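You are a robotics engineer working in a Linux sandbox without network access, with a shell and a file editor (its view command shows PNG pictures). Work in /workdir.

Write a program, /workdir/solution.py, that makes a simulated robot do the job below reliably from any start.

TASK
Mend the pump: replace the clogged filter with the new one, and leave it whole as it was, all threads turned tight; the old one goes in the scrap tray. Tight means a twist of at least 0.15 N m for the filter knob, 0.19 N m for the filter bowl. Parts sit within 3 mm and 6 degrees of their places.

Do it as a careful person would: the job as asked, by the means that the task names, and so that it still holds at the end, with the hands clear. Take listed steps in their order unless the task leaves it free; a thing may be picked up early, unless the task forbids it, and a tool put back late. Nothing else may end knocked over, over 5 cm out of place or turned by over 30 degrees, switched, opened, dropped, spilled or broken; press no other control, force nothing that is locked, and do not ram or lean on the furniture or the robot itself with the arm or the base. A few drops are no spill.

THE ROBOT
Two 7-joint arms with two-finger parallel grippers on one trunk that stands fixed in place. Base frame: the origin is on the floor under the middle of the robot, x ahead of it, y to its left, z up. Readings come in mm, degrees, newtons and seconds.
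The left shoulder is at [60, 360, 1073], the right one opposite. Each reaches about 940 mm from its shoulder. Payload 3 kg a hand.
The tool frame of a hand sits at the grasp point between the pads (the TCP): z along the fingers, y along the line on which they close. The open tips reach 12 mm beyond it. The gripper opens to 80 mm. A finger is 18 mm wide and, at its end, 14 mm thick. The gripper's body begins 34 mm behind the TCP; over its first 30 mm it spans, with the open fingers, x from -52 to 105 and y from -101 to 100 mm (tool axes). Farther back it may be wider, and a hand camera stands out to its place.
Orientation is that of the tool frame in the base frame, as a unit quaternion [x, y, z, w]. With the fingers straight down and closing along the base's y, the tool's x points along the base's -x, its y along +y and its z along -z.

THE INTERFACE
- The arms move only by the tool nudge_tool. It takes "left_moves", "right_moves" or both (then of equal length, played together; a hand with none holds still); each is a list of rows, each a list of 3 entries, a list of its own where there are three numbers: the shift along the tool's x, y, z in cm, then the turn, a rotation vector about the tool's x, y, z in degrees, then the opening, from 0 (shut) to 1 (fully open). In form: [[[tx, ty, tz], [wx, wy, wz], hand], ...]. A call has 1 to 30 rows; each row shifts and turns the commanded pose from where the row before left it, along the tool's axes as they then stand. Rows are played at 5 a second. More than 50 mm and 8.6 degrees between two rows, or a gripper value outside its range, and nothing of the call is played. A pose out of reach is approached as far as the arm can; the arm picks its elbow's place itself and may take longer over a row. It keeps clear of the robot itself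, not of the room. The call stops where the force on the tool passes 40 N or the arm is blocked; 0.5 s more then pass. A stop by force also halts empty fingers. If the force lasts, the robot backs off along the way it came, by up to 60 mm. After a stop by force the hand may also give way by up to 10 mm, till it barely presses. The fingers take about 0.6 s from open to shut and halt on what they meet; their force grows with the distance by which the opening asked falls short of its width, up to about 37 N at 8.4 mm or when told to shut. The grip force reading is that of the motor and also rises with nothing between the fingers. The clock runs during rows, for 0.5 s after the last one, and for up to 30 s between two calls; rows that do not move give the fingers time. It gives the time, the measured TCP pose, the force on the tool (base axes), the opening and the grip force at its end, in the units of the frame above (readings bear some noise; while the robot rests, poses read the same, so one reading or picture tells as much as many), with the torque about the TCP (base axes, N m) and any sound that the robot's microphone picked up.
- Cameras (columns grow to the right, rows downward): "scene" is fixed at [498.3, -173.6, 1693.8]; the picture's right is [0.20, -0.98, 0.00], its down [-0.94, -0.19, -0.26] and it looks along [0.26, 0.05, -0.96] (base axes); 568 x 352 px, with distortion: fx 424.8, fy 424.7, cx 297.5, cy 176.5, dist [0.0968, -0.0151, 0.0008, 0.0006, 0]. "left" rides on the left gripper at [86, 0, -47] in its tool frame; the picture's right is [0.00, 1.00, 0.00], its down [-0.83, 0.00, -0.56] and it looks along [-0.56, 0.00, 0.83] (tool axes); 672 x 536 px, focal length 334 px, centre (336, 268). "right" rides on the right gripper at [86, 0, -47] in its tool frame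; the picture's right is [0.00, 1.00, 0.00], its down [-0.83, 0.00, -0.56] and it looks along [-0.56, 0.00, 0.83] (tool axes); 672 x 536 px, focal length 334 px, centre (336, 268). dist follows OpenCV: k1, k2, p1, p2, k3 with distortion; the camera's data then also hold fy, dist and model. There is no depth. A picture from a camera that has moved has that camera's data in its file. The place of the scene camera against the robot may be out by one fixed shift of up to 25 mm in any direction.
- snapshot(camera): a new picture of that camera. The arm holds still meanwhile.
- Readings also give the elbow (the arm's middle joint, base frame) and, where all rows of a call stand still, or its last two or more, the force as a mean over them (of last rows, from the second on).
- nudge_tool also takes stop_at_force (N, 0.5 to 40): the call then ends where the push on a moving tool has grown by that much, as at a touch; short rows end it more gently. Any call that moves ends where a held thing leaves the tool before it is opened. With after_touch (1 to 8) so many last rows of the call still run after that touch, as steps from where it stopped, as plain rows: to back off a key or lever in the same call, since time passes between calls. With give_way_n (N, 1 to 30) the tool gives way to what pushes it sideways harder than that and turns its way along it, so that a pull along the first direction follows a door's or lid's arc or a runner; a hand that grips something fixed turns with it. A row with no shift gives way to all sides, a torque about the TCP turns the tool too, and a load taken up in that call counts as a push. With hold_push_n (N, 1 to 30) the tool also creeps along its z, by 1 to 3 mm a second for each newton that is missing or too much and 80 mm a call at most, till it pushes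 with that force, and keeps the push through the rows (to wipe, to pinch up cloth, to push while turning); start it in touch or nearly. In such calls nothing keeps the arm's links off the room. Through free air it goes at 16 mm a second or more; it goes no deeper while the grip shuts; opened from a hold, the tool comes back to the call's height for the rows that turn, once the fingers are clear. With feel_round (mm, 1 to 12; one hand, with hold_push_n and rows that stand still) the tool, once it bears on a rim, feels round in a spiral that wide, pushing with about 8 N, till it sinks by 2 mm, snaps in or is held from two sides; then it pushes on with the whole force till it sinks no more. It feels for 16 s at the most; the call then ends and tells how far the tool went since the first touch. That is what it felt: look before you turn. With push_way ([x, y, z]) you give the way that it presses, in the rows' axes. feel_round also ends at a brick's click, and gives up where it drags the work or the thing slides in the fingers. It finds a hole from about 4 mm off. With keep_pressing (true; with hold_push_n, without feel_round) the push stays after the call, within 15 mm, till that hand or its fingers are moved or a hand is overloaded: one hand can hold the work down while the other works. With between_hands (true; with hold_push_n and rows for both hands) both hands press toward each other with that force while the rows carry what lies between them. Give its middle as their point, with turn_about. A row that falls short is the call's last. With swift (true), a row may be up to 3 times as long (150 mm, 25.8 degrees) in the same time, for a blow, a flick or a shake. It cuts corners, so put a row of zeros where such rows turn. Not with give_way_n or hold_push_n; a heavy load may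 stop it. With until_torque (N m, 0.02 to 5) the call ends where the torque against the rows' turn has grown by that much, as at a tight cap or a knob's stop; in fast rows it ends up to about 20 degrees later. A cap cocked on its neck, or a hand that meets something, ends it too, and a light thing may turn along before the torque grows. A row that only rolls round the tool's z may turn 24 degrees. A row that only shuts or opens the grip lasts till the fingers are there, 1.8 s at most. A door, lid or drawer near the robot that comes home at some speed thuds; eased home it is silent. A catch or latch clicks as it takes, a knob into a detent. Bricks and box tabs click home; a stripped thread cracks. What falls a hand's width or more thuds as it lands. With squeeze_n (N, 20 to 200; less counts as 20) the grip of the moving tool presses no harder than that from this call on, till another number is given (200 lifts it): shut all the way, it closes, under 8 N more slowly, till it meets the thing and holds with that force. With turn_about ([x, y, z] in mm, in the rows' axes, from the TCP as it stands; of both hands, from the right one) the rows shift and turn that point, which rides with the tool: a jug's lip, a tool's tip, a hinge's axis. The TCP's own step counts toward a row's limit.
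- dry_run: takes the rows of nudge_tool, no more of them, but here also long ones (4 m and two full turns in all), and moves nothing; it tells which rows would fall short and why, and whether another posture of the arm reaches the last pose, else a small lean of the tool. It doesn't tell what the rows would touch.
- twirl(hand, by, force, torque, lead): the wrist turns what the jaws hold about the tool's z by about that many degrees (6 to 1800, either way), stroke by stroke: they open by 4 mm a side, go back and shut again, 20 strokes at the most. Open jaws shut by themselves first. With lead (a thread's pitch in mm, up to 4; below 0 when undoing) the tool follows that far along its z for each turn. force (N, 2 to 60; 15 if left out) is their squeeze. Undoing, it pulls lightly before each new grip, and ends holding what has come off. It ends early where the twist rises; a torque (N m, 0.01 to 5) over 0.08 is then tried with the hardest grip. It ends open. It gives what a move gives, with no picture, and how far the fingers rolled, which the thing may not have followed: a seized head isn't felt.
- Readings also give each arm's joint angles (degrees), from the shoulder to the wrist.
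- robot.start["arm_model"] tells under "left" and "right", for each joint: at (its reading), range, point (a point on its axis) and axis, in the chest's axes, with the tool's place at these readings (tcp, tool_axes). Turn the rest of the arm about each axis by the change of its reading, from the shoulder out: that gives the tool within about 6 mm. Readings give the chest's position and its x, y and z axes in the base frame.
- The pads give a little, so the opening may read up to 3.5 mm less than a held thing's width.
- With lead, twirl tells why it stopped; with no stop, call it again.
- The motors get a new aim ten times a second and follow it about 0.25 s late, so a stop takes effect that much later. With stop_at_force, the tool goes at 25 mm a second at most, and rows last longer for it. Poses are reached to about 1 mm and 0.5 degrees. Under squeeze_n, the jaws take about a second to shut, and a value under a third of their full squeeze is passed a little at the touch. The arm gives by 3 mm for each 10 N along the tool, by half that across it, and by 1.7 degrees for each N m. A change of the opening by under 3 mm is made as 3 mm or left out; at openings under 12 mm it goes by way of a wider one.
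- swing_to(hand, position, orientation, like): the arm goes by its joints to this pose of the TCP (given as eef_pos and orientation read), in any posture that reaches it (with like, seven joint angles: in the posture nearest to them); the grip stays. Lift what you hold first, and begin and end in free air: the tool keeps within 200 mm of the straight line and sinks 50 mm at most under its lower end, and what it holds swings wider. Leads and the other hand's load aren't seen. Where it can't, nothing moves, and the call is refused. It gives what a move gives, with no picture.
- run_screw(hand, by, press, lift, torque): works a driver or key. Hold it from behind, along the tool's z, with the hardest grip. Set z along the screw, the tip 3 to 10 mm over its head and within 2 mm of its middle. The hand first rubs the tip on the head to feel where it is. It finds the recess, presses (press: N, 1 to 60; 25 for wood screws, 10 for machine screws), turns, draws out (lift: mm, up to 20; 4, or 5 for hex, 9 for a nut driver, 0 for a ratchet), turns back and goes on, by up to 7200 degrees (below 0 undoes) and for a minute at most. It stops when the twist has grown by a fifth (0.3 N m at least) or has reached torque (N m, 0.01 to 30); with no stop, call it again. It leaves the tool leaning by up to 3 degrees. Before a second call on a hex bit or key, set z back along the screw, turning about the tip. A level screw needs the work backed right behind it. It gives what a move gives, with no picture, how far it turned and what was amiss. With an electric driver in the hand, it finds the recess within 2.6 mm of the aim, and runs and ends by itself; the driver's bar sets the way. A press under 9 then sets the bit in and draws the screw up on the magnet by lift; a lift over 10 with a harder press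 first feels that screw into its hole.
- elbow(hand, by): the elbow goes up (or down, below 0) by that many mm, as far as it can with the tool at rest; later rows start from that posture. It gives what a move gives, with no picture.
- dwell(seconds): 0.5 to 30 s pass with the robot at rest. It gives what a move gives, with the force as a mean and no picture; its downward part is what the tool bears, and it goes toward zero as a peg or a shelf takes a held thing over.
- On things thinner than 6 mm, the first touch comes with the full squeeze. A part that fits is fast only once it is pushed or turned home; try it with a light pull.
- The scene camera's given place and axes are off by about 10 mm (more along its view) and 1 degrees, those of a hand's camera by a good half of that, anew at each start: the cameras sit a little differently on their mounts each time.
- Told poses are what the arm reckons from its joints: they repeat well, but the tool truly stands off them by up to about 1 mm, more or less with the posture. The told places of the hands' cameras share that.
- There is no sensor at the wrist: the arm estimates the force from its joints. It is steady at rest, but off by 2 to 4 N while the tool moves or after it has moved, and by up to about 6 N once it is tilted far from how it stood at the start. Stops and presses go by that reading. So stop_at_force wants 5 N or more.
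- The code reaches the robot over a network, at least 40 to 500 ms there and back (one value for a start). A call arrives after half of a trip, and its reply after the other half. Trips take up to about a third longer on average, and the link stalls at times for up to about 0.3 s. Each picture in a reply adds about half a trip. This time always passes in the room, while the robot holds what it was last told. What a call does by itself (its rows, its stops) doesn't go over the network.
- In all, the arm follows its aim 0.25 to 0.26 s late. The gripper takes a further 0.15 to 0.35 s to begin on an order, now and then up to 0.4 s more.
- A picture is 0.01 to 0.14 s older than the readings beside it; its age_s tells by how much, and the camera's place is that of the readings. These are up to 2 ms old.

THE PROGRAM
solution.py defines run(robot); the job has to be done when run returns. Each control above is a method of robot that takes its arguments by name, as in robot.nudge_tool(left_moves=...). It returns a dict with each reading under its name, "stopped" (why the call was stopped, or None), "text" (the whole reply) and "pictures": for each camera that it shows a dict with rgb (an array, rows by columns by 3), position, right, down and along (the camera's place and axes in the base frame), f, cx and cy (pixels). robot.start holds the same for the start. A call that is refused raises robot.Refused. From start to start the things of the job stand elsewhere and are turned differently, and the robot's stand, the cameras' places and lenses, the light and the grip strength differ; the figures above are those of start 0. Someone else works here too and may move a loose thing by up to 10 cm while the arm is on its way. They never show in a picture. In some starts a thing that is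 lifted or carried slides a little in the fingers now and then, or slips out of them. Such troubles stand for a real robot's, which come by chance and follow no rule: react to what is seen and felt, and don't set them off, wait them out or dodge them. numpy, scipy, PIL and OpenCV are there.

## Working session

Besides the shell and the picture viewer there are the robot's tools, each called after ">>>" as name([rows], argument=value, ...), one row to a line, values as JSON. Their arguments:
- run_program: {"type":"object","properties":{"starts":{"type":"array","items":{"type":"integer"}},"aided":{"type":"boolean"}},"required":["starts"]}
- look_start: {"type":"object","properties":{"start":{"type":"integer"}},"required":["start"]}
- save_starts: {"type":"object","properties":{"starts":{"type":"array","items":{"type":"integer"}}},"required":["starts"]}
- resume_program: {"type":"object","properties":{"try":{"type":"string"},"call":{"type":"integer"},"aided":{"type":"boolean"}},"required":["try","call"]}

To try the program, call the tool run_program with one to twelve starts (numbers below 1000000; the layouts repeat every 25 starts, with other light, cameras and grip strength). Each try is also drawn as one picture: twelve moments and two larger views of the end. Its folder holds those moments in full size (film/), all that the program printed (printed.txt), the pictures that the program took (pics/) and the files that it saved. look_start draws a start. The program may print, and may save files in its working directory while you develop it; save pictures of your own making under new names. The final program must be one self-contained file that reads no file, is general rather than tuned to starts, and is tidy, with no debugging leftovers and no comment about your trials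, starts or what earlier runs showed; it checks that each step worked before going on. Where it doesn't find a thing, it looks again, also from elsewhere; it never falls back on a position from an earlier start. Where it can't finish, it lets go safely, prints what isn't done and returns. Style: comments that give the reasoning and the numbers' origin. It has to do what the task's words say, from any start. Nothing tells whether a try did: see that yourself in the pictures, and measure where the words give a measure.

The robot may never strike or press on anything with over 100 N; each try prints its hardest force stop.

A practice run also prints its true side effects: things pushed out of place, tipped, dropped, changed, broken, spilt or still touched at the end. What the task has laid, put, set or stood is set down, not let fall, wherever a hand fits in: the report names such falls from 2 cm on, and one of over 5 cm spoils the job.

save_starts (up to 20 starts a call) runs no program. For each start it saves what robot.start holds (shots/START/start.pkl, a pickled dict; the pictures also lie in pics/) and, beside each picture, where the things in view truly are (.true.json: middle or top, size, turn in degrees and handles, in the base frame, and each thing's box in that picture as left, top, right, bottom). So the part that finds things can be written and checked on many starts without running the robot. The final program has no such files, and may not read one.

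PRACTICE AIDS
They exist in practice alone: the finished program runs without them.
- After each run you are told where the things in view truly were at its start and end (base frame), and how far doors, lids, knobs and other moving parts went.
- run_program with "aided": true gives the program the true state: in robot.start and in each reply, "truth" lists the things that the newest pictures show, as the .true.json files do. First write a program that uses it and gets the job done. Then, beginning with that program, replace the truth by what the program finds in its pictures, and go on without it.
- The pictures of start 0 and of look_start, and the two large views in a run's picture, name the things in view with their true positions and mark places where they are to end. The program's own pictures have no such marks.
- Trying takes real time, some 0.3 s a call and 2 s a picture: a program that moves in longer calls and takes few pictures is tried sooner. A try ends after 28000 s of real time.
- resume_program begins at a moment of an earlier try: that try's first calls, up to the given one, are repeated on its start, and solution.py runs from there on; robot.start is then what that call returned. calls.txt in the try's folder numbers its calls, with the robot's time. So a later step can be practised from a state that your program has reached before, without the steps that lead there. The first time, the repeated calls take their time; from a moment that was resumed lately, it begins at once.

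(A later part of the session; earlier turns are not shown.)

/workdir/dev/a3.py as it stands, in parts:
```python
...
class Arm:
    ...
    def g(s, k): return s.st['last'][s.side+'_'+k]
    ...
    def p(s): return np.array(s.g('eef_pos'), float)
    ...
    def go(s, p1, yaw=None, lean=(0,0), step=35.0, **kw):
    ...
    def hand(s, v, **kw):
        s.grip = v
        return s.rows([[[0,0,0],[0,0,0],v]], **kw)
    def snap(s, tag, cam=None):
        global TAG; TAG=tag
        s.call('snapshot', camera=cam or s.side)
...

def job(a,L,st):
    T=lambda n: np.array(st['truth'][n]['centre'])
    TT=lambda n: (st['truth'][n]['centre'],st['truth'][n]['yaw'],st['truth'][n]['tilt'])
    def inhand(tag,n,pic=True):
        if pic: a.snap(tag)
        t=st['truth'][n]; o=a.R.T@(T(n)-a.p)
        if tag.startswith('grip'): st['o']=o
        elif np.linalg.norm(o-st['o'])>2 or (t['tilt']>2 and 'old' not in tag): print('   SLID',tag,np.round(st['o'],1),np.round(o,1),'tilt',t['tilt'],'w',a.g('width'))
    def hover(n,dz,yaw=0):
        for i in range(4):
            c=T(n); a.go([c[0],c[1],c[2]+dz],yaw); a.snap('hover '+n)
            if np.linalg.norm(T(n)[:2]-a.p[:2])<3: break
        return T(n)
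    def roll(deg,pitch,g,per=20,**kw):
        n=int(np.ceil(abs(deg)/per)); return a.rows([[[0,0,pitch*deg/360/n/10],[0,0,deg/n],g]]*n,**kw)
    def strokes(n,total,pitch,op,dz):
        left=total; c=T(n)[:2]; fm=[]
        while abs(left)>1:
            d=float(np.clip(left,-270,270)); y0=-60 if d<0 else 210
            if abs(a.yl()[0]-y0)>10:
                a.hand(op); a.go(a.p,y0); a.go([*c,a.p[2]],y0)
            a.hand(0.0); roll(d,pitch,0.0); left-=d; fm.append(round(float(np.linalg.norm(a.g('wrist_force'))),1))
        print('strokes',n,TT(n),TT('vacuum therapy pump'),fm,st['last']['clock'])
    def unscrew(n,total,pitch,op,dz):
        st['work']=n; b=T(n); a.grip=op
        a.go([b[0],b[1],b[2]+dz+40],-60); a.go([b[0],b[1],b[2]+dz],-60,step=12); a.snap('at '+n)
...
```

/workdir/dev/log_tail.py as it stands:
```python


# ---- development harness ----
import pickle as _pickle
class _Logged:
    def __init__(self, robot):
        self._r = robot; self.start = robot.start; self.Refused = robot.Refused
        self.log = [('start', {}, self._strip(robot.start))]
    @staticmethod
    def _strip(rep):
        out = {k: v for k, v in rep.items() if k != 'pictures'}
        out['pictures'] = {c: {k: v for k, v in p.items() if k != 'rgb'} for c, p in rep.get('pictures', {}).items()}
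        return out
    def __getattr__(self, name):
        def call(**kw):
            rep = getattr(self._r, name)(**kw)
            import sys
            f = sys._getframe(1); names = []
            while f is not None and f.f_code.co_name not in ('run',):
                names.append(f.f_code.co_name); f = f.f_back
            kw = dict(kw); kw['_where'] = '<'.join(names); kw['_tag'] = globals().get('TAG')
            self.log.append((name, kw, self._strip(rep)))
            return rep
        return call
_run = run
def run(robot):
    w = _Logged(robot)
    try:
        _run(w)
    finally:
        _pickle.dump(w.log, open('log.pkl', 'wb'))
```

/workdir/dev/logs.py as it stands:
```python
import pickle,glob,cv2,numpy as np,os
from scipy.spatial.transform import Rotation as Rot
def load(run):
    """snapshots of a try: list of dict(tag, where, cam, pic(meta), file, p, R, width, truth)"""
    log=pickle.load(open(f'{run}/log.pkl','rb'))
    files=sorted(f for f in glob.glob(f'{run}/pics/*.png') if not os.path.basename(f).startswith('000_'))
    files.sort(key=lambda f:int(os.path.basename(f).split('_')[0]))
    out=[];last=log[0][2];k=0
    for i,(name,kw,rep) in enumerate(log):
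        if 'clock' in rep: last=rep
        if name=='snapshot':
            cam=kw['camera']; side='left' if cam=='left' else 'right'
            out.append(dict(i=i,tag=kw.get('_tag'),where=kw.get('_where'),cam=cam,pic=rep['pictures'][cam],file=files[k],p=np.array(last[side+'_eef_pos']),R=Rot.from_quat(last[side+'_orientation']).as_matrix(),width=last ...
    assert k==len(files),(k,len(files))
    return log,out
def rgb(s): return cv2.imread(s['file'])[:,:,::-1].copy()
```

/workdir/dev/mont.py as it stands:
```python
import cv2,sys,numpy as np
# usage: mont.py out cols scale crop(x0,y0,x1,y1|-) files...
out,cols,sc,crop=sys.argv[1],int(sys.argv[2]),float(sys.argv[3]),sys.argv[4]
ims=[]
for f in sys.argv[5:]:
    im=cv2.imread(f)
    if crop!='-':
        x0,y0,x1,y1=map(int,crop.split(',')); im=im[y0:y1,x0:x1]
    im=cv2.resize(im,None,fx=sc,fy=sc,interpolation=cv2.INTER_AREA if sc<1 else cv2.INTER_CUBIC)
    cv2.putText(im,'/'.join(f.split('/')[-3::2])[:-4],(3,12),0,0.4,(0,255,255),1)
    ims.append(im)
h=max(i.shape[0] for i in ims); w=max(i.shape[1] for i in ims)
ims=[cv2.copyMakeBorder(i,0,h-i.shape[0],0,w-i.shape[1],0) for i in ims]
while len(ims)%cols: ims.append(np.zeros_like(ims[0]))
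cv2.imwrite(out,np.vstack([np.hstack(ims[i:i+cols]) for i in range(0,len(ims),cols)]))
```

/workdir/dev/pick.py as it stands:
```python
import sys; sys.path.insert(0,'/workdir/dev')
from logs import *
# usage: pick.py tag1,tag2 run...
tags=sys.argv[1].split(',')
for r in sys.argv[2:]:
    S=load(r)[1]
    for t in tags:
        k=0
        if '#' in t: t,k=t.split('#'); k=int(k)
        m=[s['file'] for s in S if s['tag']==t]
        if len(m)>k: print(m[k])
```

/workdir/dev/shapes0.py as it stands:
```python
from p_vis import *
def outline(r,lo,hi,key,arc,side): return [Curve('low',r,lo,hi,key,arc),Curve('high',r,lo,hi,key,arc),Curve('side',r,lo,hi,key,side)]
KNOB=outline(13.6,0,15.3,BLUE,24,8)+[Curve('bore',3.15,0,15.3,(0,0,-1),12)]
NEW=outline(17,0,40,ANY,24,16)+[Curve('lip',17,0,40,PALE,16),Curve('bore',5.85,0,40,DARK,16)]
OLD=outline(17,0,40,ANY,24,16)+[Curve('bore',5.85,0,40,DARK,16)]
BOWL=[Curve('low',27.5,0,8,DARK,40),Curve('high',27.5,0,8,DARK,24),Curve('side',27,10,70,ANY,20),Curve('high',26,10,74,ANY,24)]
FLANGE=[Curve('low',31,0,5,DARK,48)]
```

View /tmp/m.png

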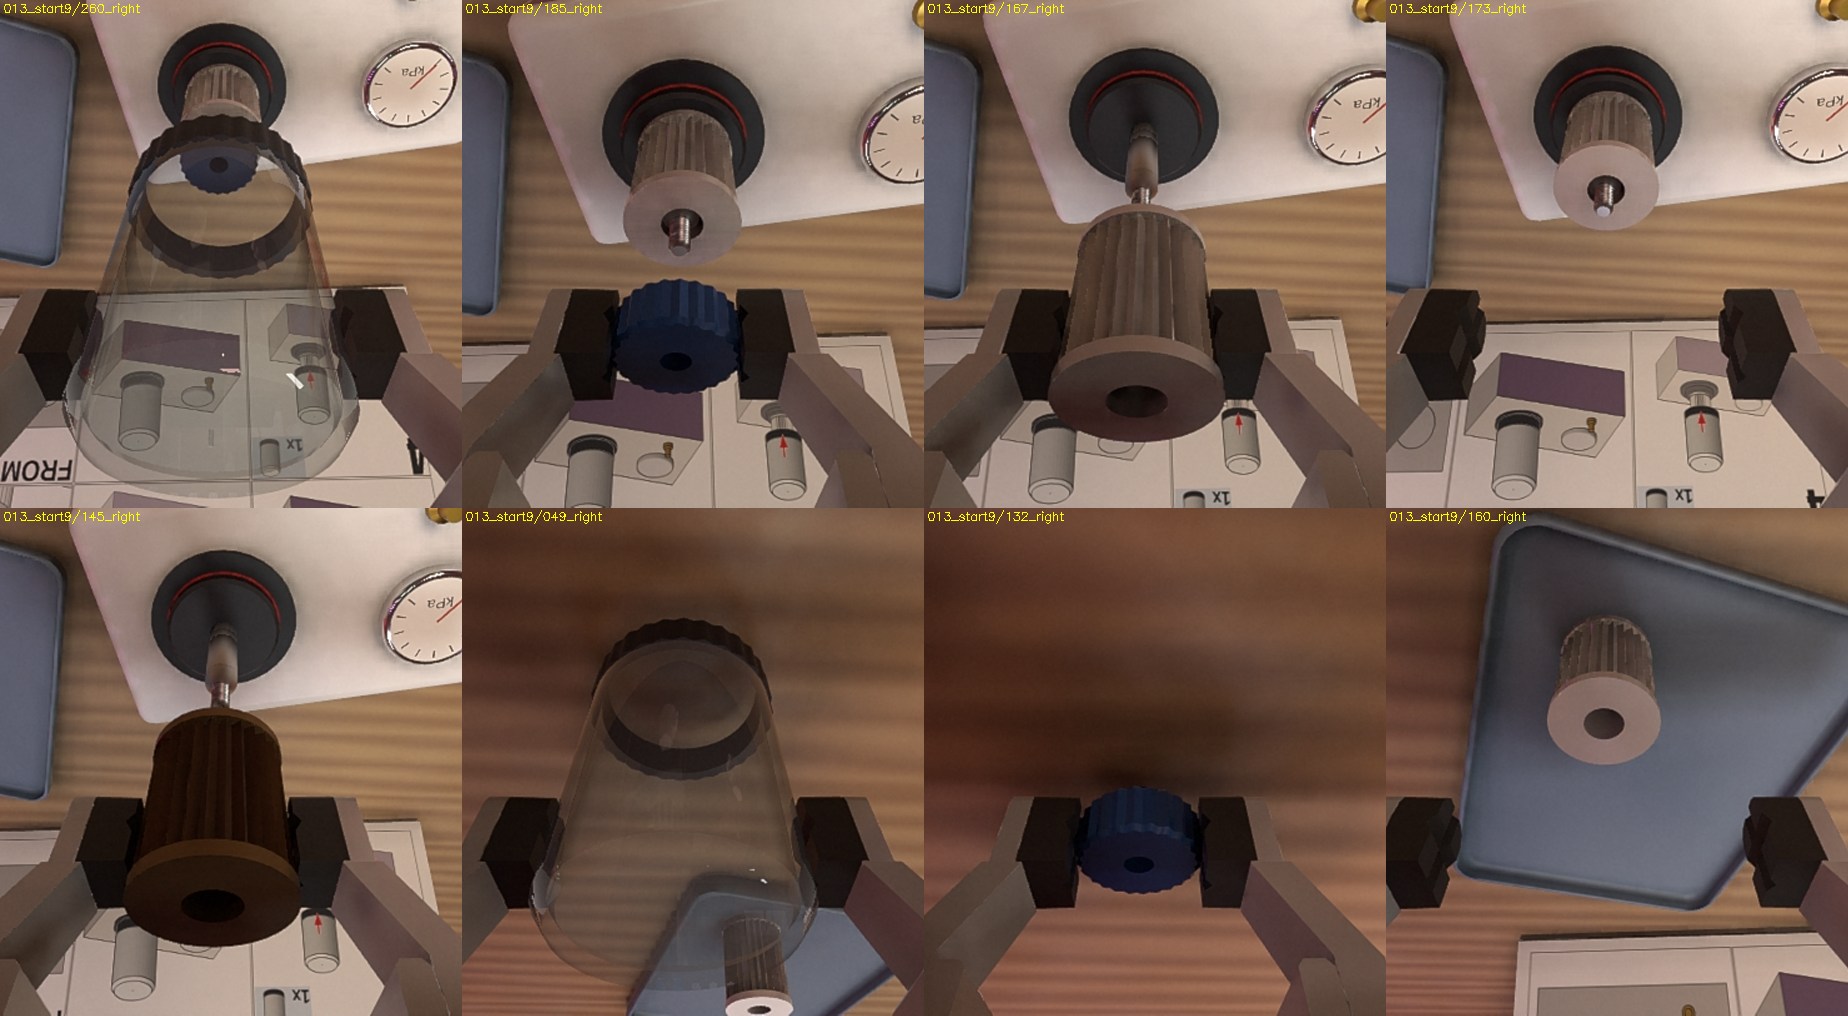

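```bash
cd /workdir; python - <<'E'
src=open('dev/a3.py').read()
head=src[:src.index('def job(')]
job='''
def job(a,L,st):
    T=lambda n: np.array(st['truth'][n]['centre'])
    L.go([430,380,1100],0)
    a.go([600,-190,1060],0); a.snap('survey')
    a.go([560,-480,1060],0); a.snap('survey2')
    b=T('filter bowl')
    a.go([b[0]-60,b[1],1010],0); a.snap('far bowl')
    a.go([b[0]+4,b[1]-3,935],0); a.snap('ring bowl')
    for y in (-70,190,95): a.go(a.p,y); a.snap('ring bowl')
    a.go([b[0],b[1],900],0); a.hand(0.0); out=[]
    for i in range(3):
        r=a.go([b[0],b[1],870],0,step=3,stop_at_force=8); out.append((a.p[2],a.g('wrist_force')[2])); a.go(a.p+[0,0,3],0)
    print('touch',out)
    a.grip=1.0; a.go([b[0],b[1],940],0)
    f=T('filter'); a.go([f[0],f[1],930],0); a.snap('above filter')
    a.go([f[0],f[1],840],0); a.snap('hover filter')
'''
open('dev/e9.py','w').write(head+job)
E
cat dev/e9.py dev/log_tail.py > solution.py
```

```text
(no output)
```

>>> run_program(starts=[2,4,5,6,8,10,11,12,13,14], aided=true)

```text
start 2: the program ran to its end; ended at 36 s after 28 calls; force stops 0; side effects: none; picture: runs/014_start2/film.png
truly, at the start (base frame, mm): vacuum therapy pump middle [684.0, -138.0, 802.0], turned -91.0 degrees; filter middle [728.0, -395.0, 764.0], turned -94.0 degrees; filter knob middle [684.0, -174.0, 861.0], turned -91.0 degrees; filter bowl middle [684.0, -174.0, 844.0], turned -91.0 degrees; clogged filter middle [684.0, -174.0, 834.0], turned -91.0 degrees; scrap top [813.0, 55.0, 744.0], turned -93.0 degrees; spares tray middle [785.0, -369.0, 746.0], turned -94.0 degrees; ribbed pale wheel middle [800.0, -630.0, 750.0], turned 9.0 degrees
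truly, at the end (base frame, mm): vacuum therapy pump middle [684.0, -138.0, 802.0], turned -91.0 degrees; filter middle [728.0, -395.0, 764.0], turned -94.0 degrees; filter knob middle [684.0, -174.0, 861.0], turned -91.0 degrees; filter bowl middle [684.0, -174.0, 844.0], turned -91.0 degrees; clogged filter middle [684.0, -174.0, 834.0], turned -91.0 degrees; scrap top [813.0, 55.0, 744.0], turned -93.0 degrees; spares tray middle [785.0, -369.0, 746.0], turned -94.0 degrees; ribbed pale wheel middle [800.0, -630.0, 750.0], turned 9.0 degrees; leaflet middle [1086.0, -130.0, 873.0], turned -81.0 degrees
touch [(np.float64(893.7), 1.2), (np.float64(893.5), 0.0), (np.float64(893.7), 0.0)]

start 4: the program ran to its end; ended at 42 s after 28 calls; force stops 0; side effects: none; picture: runs/014_start4/film.png
truly, at the start (base frame, mm): vacuum therapy pump middle [709.0, -143.0, 802.0], turned -88.0 degrees; filter middle [733.0, -374.0, 764.0], turned -112.0 degrees; filter knob middle [711.0, -179.0, 861.0], turned -88.0 degrees; filter bowl middle [711.0, -179.0, 844.0], turned -88.0 degrees; clogged filter middle [711.0, -179.0, 834.0], turned -88.0 degrees; scrap top [808.0, 107.0, 744.0], turned -109.0 degrees; scrap tray middle [808.0, 107.0, 754.0], turned -109.0 degrees
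truly, at the end (base frame, mm): vacuum therapy pump middle [709.0, -143.0, 802.0], turned -88.0 degrees; filter middle [733.0, -374.0, 764.0], turned -112.0 degrees; filter knob middle [711.0, -179.0, 861.0], turned -88.0 degrees; filter bowl middle [711.0, -179.0, 844.0], turned -88.0 degrees; clogged filter middle [711.0, -179.0, 834.0], turned -88.0 degrees; scrap top [808.0, 107.0, 744.0], turned -109.0 degrees; spares tray middle [796.0, -366.0, 746.0], turned -112.0 degrees; ribbed pale wheel middle [800.0, -630.0, 750.0], turned 9.0 degrees; leaflet middle [1060.0, -72.0, 873.0], turned -88.0 degrees
touch [(np.float64(892.5), 0.3), (np.float64(892.7), -0.8), (np.float64(892.5), 1.7)]

start 5: the program ran to its end; ended at 34 s after 28 calls; force stops 0; side effects: none; picture: runs/014_start5/film.png
truly, at the start (base frame, mm): vacuum therapy pump middle [773.0, -149.0, 802.0], turned -93.0 degrees; filter middle [763.0, -397.0, 764.0], turned -109.0 degrees; filter knob middle [771.0, -184.0, 861.0], turned -93.0 degrees; filter bowl middle [771.0, -184.0, 844.0], turned -93.0 degrees; clogged filter middle [771.0, -184.0, 834.0], turned -93.0 degrees; scrap top [830.0, 86.0, 744.0], turned -107.0 degrees; scrap tray middle [830.0, 86.0, 754.0], turned -107.0 degrees
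truly, at the end (base frame, mm): vacuum therapy pump middle [773.0, -149.0, 802.0], turned -93.0 degrees; filter middle [763.0, -397.0, 764.0], turned -109.0 degrees; filter knob middle [771.0, -184.0, 861.0], turned -93.0 degrees; filter bowl middle [771.0, -184.0, 844.0], turned -93.0 degrees; clogged filter middle [771.0, -184.0, 834.0], turned -93.0 degrees; scrap top [830.0, 86.0, 744.0], turned -107.0 degrees; spares tray middle [825.0, -386.0, 746.0], turned -109.0 degrees; ribbed pale wheel middle [800.0, -630.0, 750.0], turned 9.0 degrees
touch [(np.float64(893.7), -0.3), (np.float64(893.6), 2.1), (np.float64(893.6), 0.9)]

start 6: the program ran to its end; ended at 49 s after 28 calls; force stops 0; side effects: none; picture: runs/014_start6/film.png
truly, at the start (base frame, mm): vacuum therapy pump middle [693.0, -138.0, 802.0], turned -37.0 degrees; filter middle [731.0, -383.0, 764.0], turned -87.0 degrees; filter knob middle [722.0, -160.0, 861.0], turned -37.0 degrees; filter bowl middle [722.0, -160.0, 844.0], turned -37.0 degrees; clogged filter middle [722.0, -160.0, 834.0], turned -37.0 degrees; scrap top [776.0, 65.0, 744.0], turned -66.0 degrees; scrap tray middle [776.0, 65.0, 754.0], turned -66.0 degrees
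truly, at the end (base frame, mm): vacuum therapy pump middle [693.0, -138.0, 802.0], turned -37.0 degrees; filter middle [731.0, -383.0, 764.0], turned -87.0 degrees; filter knob middle [722.0, -160.0, 861.0], turned -37.0 degrees; filter bowl middle [722.0, -160.0, 844.0], turned -37.0 degrees; clogged filter middle [722.0, -160.0, 834.0], turned -37.0 degrees; scrap top [776.0, 65.0, 744.0], turned -66.0 degrees; spares tray middle [784.0, -350.0, 746.0], turned -87.0 degrees; ribbed pale wheel middle [800.0, -630.0, 750.0], turned 9.0 degrees; leaflet middle [1068.0, -239.0, 873.0], turned -87.0 degrees
touch [(np.float64(892.7), 0.4), (np.float64(892.8), 1.3), (np.float64(893.0), 0.6)]

start 8: the program ran to its end; ended at 48 s after 28 calls; force stops 0; side effects: none; picture: runs/014_start8/film.png
truly, at the start (base frame, mm): vacuum therapy pump middle [744.0, -143.0, 802.0], turned -98.0 degrees; filter middle [769.0, -422.0, 764.0], turned -64.0 degrees; filter knob middle [740.0, -178.0, 861.0], turned -98.0 degrees; filter bowl middle [740.0, -178.0, 844.0], turned -98.0 degrees; clogged filter middle [740.0, -178.0, 834.0], turned -98.0 degrees; scrap top [796.0, 51.0, 744.0], turned -82.0 degrees
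truly, at the end (base frame, mm): vacuum therapy pump middle [744.0, -143.0, 802.0], turned -98.0 degrees; filter middle [769.0, -422.0, 764.0], turned -64.0 degrees; filter knob middle [740.0, -178.0, 861.0], turned -98.0 degrees; filter bowl middle [740.0, -178.0, 844.0], turned -98.0 degrees; clogged filter middle [740.0, -178.0, 834.0], turned -98.0 degrees; scrap top [796.0, 51.0, 744.0], turned -82.0 degrees; spares tray middle [806.0, -371.0, 746.0], turned -64.0 degrees; ribbed pale wheel middle [800.0, -630.0, 750.0], turned 9.0 degrees; leaflet middle [1067.0, -121.0, 873.0], turned -85.0 degrees
touch [(np.float64(893.2), 2.4), (np.float64(893.3), 0.9), (np.float64(893.4), 2.5)]

start 10: the program ran to its end; ended at 37 s after 28 calls; force stops 0; side effects: none; picture: runs/014_start10/film.png
truly, at the start (base frame, mm): vacuum therapy pump middle [736.0, -223.0, 802.0], turned -113.0 degrees; filter middle [738.0, -507.0, 764.0], turned -94.0 degrees; filter knob middle [722.0, -256.0, 861.0], turned -113.0 degrees; filter bowl middle [722.0, -256.0, 844.0], turned -113.0 degrees; clogged filter middle [722.0, -256.0, 834.0], turned -113.0 degrees; scrap top [744.0, 9.0, 744.0], turned -103.0 degrees; scrap tray middle [744.0, 9.0, 754.0], turned -103.0 degrees; spares tray middle [796.0, -481.0, 746.0], turned -94.0 degrees
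truly, at the end (base frame, mm): vacuum therapy pump middle [736.0, -223.0, 802.0], turned -113.0 degrees; filter middle [738.0, -507.0, 764.0], turned -94.0 degrees; filter knob middle [722.0, -256.0, 861.0], turned -113.0 degrees; filter bowl middle [722.0, -256.0, 844.0], turned -113.0 degrees; clogged filter middle [722.0, -256.0, 834.0], turned -113.0 degrees; scrap top [744.0, 9.0, 744.0], turned -103.0 degrees; spares tray middle [796.0, -481.0, 746.0], turned -94.0 degrees; leaflet middle [1066.0, -277.0, 873.0], turned -87.0 degrees
touch [(np.float64(894.1), -0.7), (np.float64(894.0), 0.4), (np.float64(894.0), -0.3)]

start 11: the program ran to its end; ended at 40 s after 28 calls; force stops 0; side effects: none; picture: runs/014_start11/film.png
truly, at the start (base frame, mm): vacuum therapy pump middle [660.0, -167.0, 802.0], turned -90.0 degrees; filter middle [765.0, -385.0, 764.0], turned -95.0 degrees; filter knob middle [660.0, -203.0, 861.0], turned -90.0 degrees; filter bowl middle [660.0, -203.0, 844.0], turned -90.0 degrees; clogged filter middle [660.0, -203.0, 834.0], turned -90.0 degrees; scrap top [831.0, 42.0, 744.0], turned -68.0 degrees
truly, at the end (base frame, mm): vacuum therapy pump middle [660.0, -167.0, 802.0], turned -90.0 degrees; filter middle [765.0, -385.0, 764.0], turned -95.0 degrees; filter knob middle [660.0, -203.0, 861.0], turned -90.0 degrees; filter bowl middle [660.0, -203.0, 844.0], turned -90.0 degrees; clogged filter middle [660.0, -203.0, 834.0], turned -90.0 degrees; scrap top [831.0, 42.0, 744.0], turned -68.0 degrees; spares tray middle [823.0, -361.0, 746.0], turned -95.0 degrees; leaflet middle [1077.0, -216.0, 873.0], turned -98.0 degrees; scrap tray middle [831.0, 42.0, 754.0], turned -68.0 degrees
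touch [(np.float64(893.1), 0.3), (np.float64(892.9), -0.3), (np.float64(893.1), -0.6)]

start 12: the program ran to its end; ended at 42 s after 28 calls; force stops 0; side effects: none; picture: runs/014_start12/film.png
truly, at the start (base frame, mm): vacuum therapy pump middle [819.0, -127.0, 802.0], turned -73.0 degrees; filter middle [739.0, -392.0, 764.0], turned -107.0 degrees; filter knob middle [829.0, -161.0, 861.0], turned -73.0 degrees; filter bowl middle [829.0, -161.0, 844.0], turned -73.0 degrees; clogged filter middle [829.0, -161.0, 834.0], turned -73.0 degrees; scrap top [827.0, 110.0, 744.0], turned -102.0 degrees
truly, at the end (base frame, mm): vacuum therapy pump middle [819.0, -127.0, 802.0], turned -73.0 degrees; filter middle [739.0, -392.0, 764.0], turned -107.0 degrees; filter knob middle [829.0, -161.0, 861.0], turned -73.0 degrees; filter bowl middle [829.0, -161.0, 844.0], turned -73.0 degrees; clogged filter middle [829.0, -161.0, 834.0], turned -73.0 degrees; scrap top [827.0, 110.0, 744.0], turned -102.0 degrees; spares tray middle [800.0, -379.0, 746.0], turned -107.0 degrees; ribbed pale wheel middle [800.0, -630.0, 750.0], turned 9.0 degrees; leaflet middle [1062.0, -104.0, 873.0], turned -86.0 degrees
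touch [(np.float64(893.5), 1.7), (np.float64(893.7), 1.2), (np.float64(893.5), 0.8)]

start 13: the program ran to its end; ended at 37 s after 28 calls; force stops 0; side effects: none; picture: runs/014_start13/film.png
truly, at the start (base frame, mm): vacuum therapy pump middle [843.0, -177.0, 802.0], turned -129.0 degrees; filter middle [733.0, -466.0, 764.0], turned -73.0 degrees; filter knob middle [820.0, -205.0, 861.0], turned -129.0 degrees; filter bowl middle [820.0, -205.0, 844.0], turned -129.0 degrees; clogged filter middle [820.0, -205.0, 834.0], turned -129.0 degrees; scrap top [835.0, 61.0, 744.0], turned -92.0 degrees; scrap tray middle [835.0, 61.0, 754.0], turned -92.0 degrees
truly, at the end (base frame, mm): vacuum therapy pump middle [843.0, -177.0, 802.0], turned -129.0 degrees; filter middle [733.0, -466.0, 764.0], turned -73.0 degrees; filter knob middle [820.0, -205.0, 861.0], turned -129.0 degrees; filter bowl middle [820.0, -205.0, 844.0], turned -129.0 degrees; clogged filter middle [820.0, -205.0, 834.0], turned -129.0 degrees; scrap top [835.0, 61.0, 744.0], turned -92.0 degrees; spares tray middle [777.0, -422.0, 746.0], turned -73.0 degrees; ribbed pale wheel middle [800.0, -680.0, 750.0], turned 9.0 degrees; leaflet middle [1070.0, -327.0, 873.0], turned -87.0 degrees
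touch [(np.float64(893.8), 0.9), (np.float64(893.7), 1.0), (np.float64(893.8), 0.9)]

start 14: the program ran to its end; ended at 35 s after 28 calls; force stops 0; side effects: none; picture: runs/014_start14/film.png
truly, at the start (base frame, mm): vacuum therapy pump middle [678.0, -131.0, 802.0], turned -91.0 degrees; filter middle [767.0, -366.0, 764.0], turned -83.0 degrees; filter knob middle [677.0, -167.0, 861.0], turned -91.0 degrees; filter bowl middle [677.0, -167.0, 844.0], turned -91.0 degrees; clogged filter middle [677.0, -167.0, 834.0], turned -91.0 degrees; scrap top [824.0, 89.0, 744.0], turned -94.0 degrees
truly, at the end (base frame, mm): vacuum therapy pump middle [678.0, -131.0, 802.0], turned -91.0 degrees; filter middle [767.0, -366.0, 764.0], turned -83.0 degrees; filter knob middle [677.0, -167.0, 861.0], turned -91.0 degrees; filter bowl middle [677.0, -167.0, 844.0], turned -91.0 degrees; clogged filter middle [677.0, -167.0, 834.0], turned -91.0 degrees; scrap top [824.0, 89.0, 744.0], turned -94.0 degrees; spares tray middle [818.0, -330.0, 746.0], turned -83.0 degrees; leaflet middle [1062.0, -97.0, 873.0], turned -93.0 degrees
touch [(np.float64(893.6), 2.6), (np.float64(893.7), 1.4), (np.float64(893.4), 1.0)]
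```

```bash
cd /workdir; cp dev/p_vis.py dev/old_vis.py; sed -i 's/from p_vis import/from old_vis import/' dev/shapes0.py; python dev/mont.py /tmp/m.png 5 0.6 - $(python dev/pick.py "survey,survey2" runs/014_start*)
```

```text
(no output)
```

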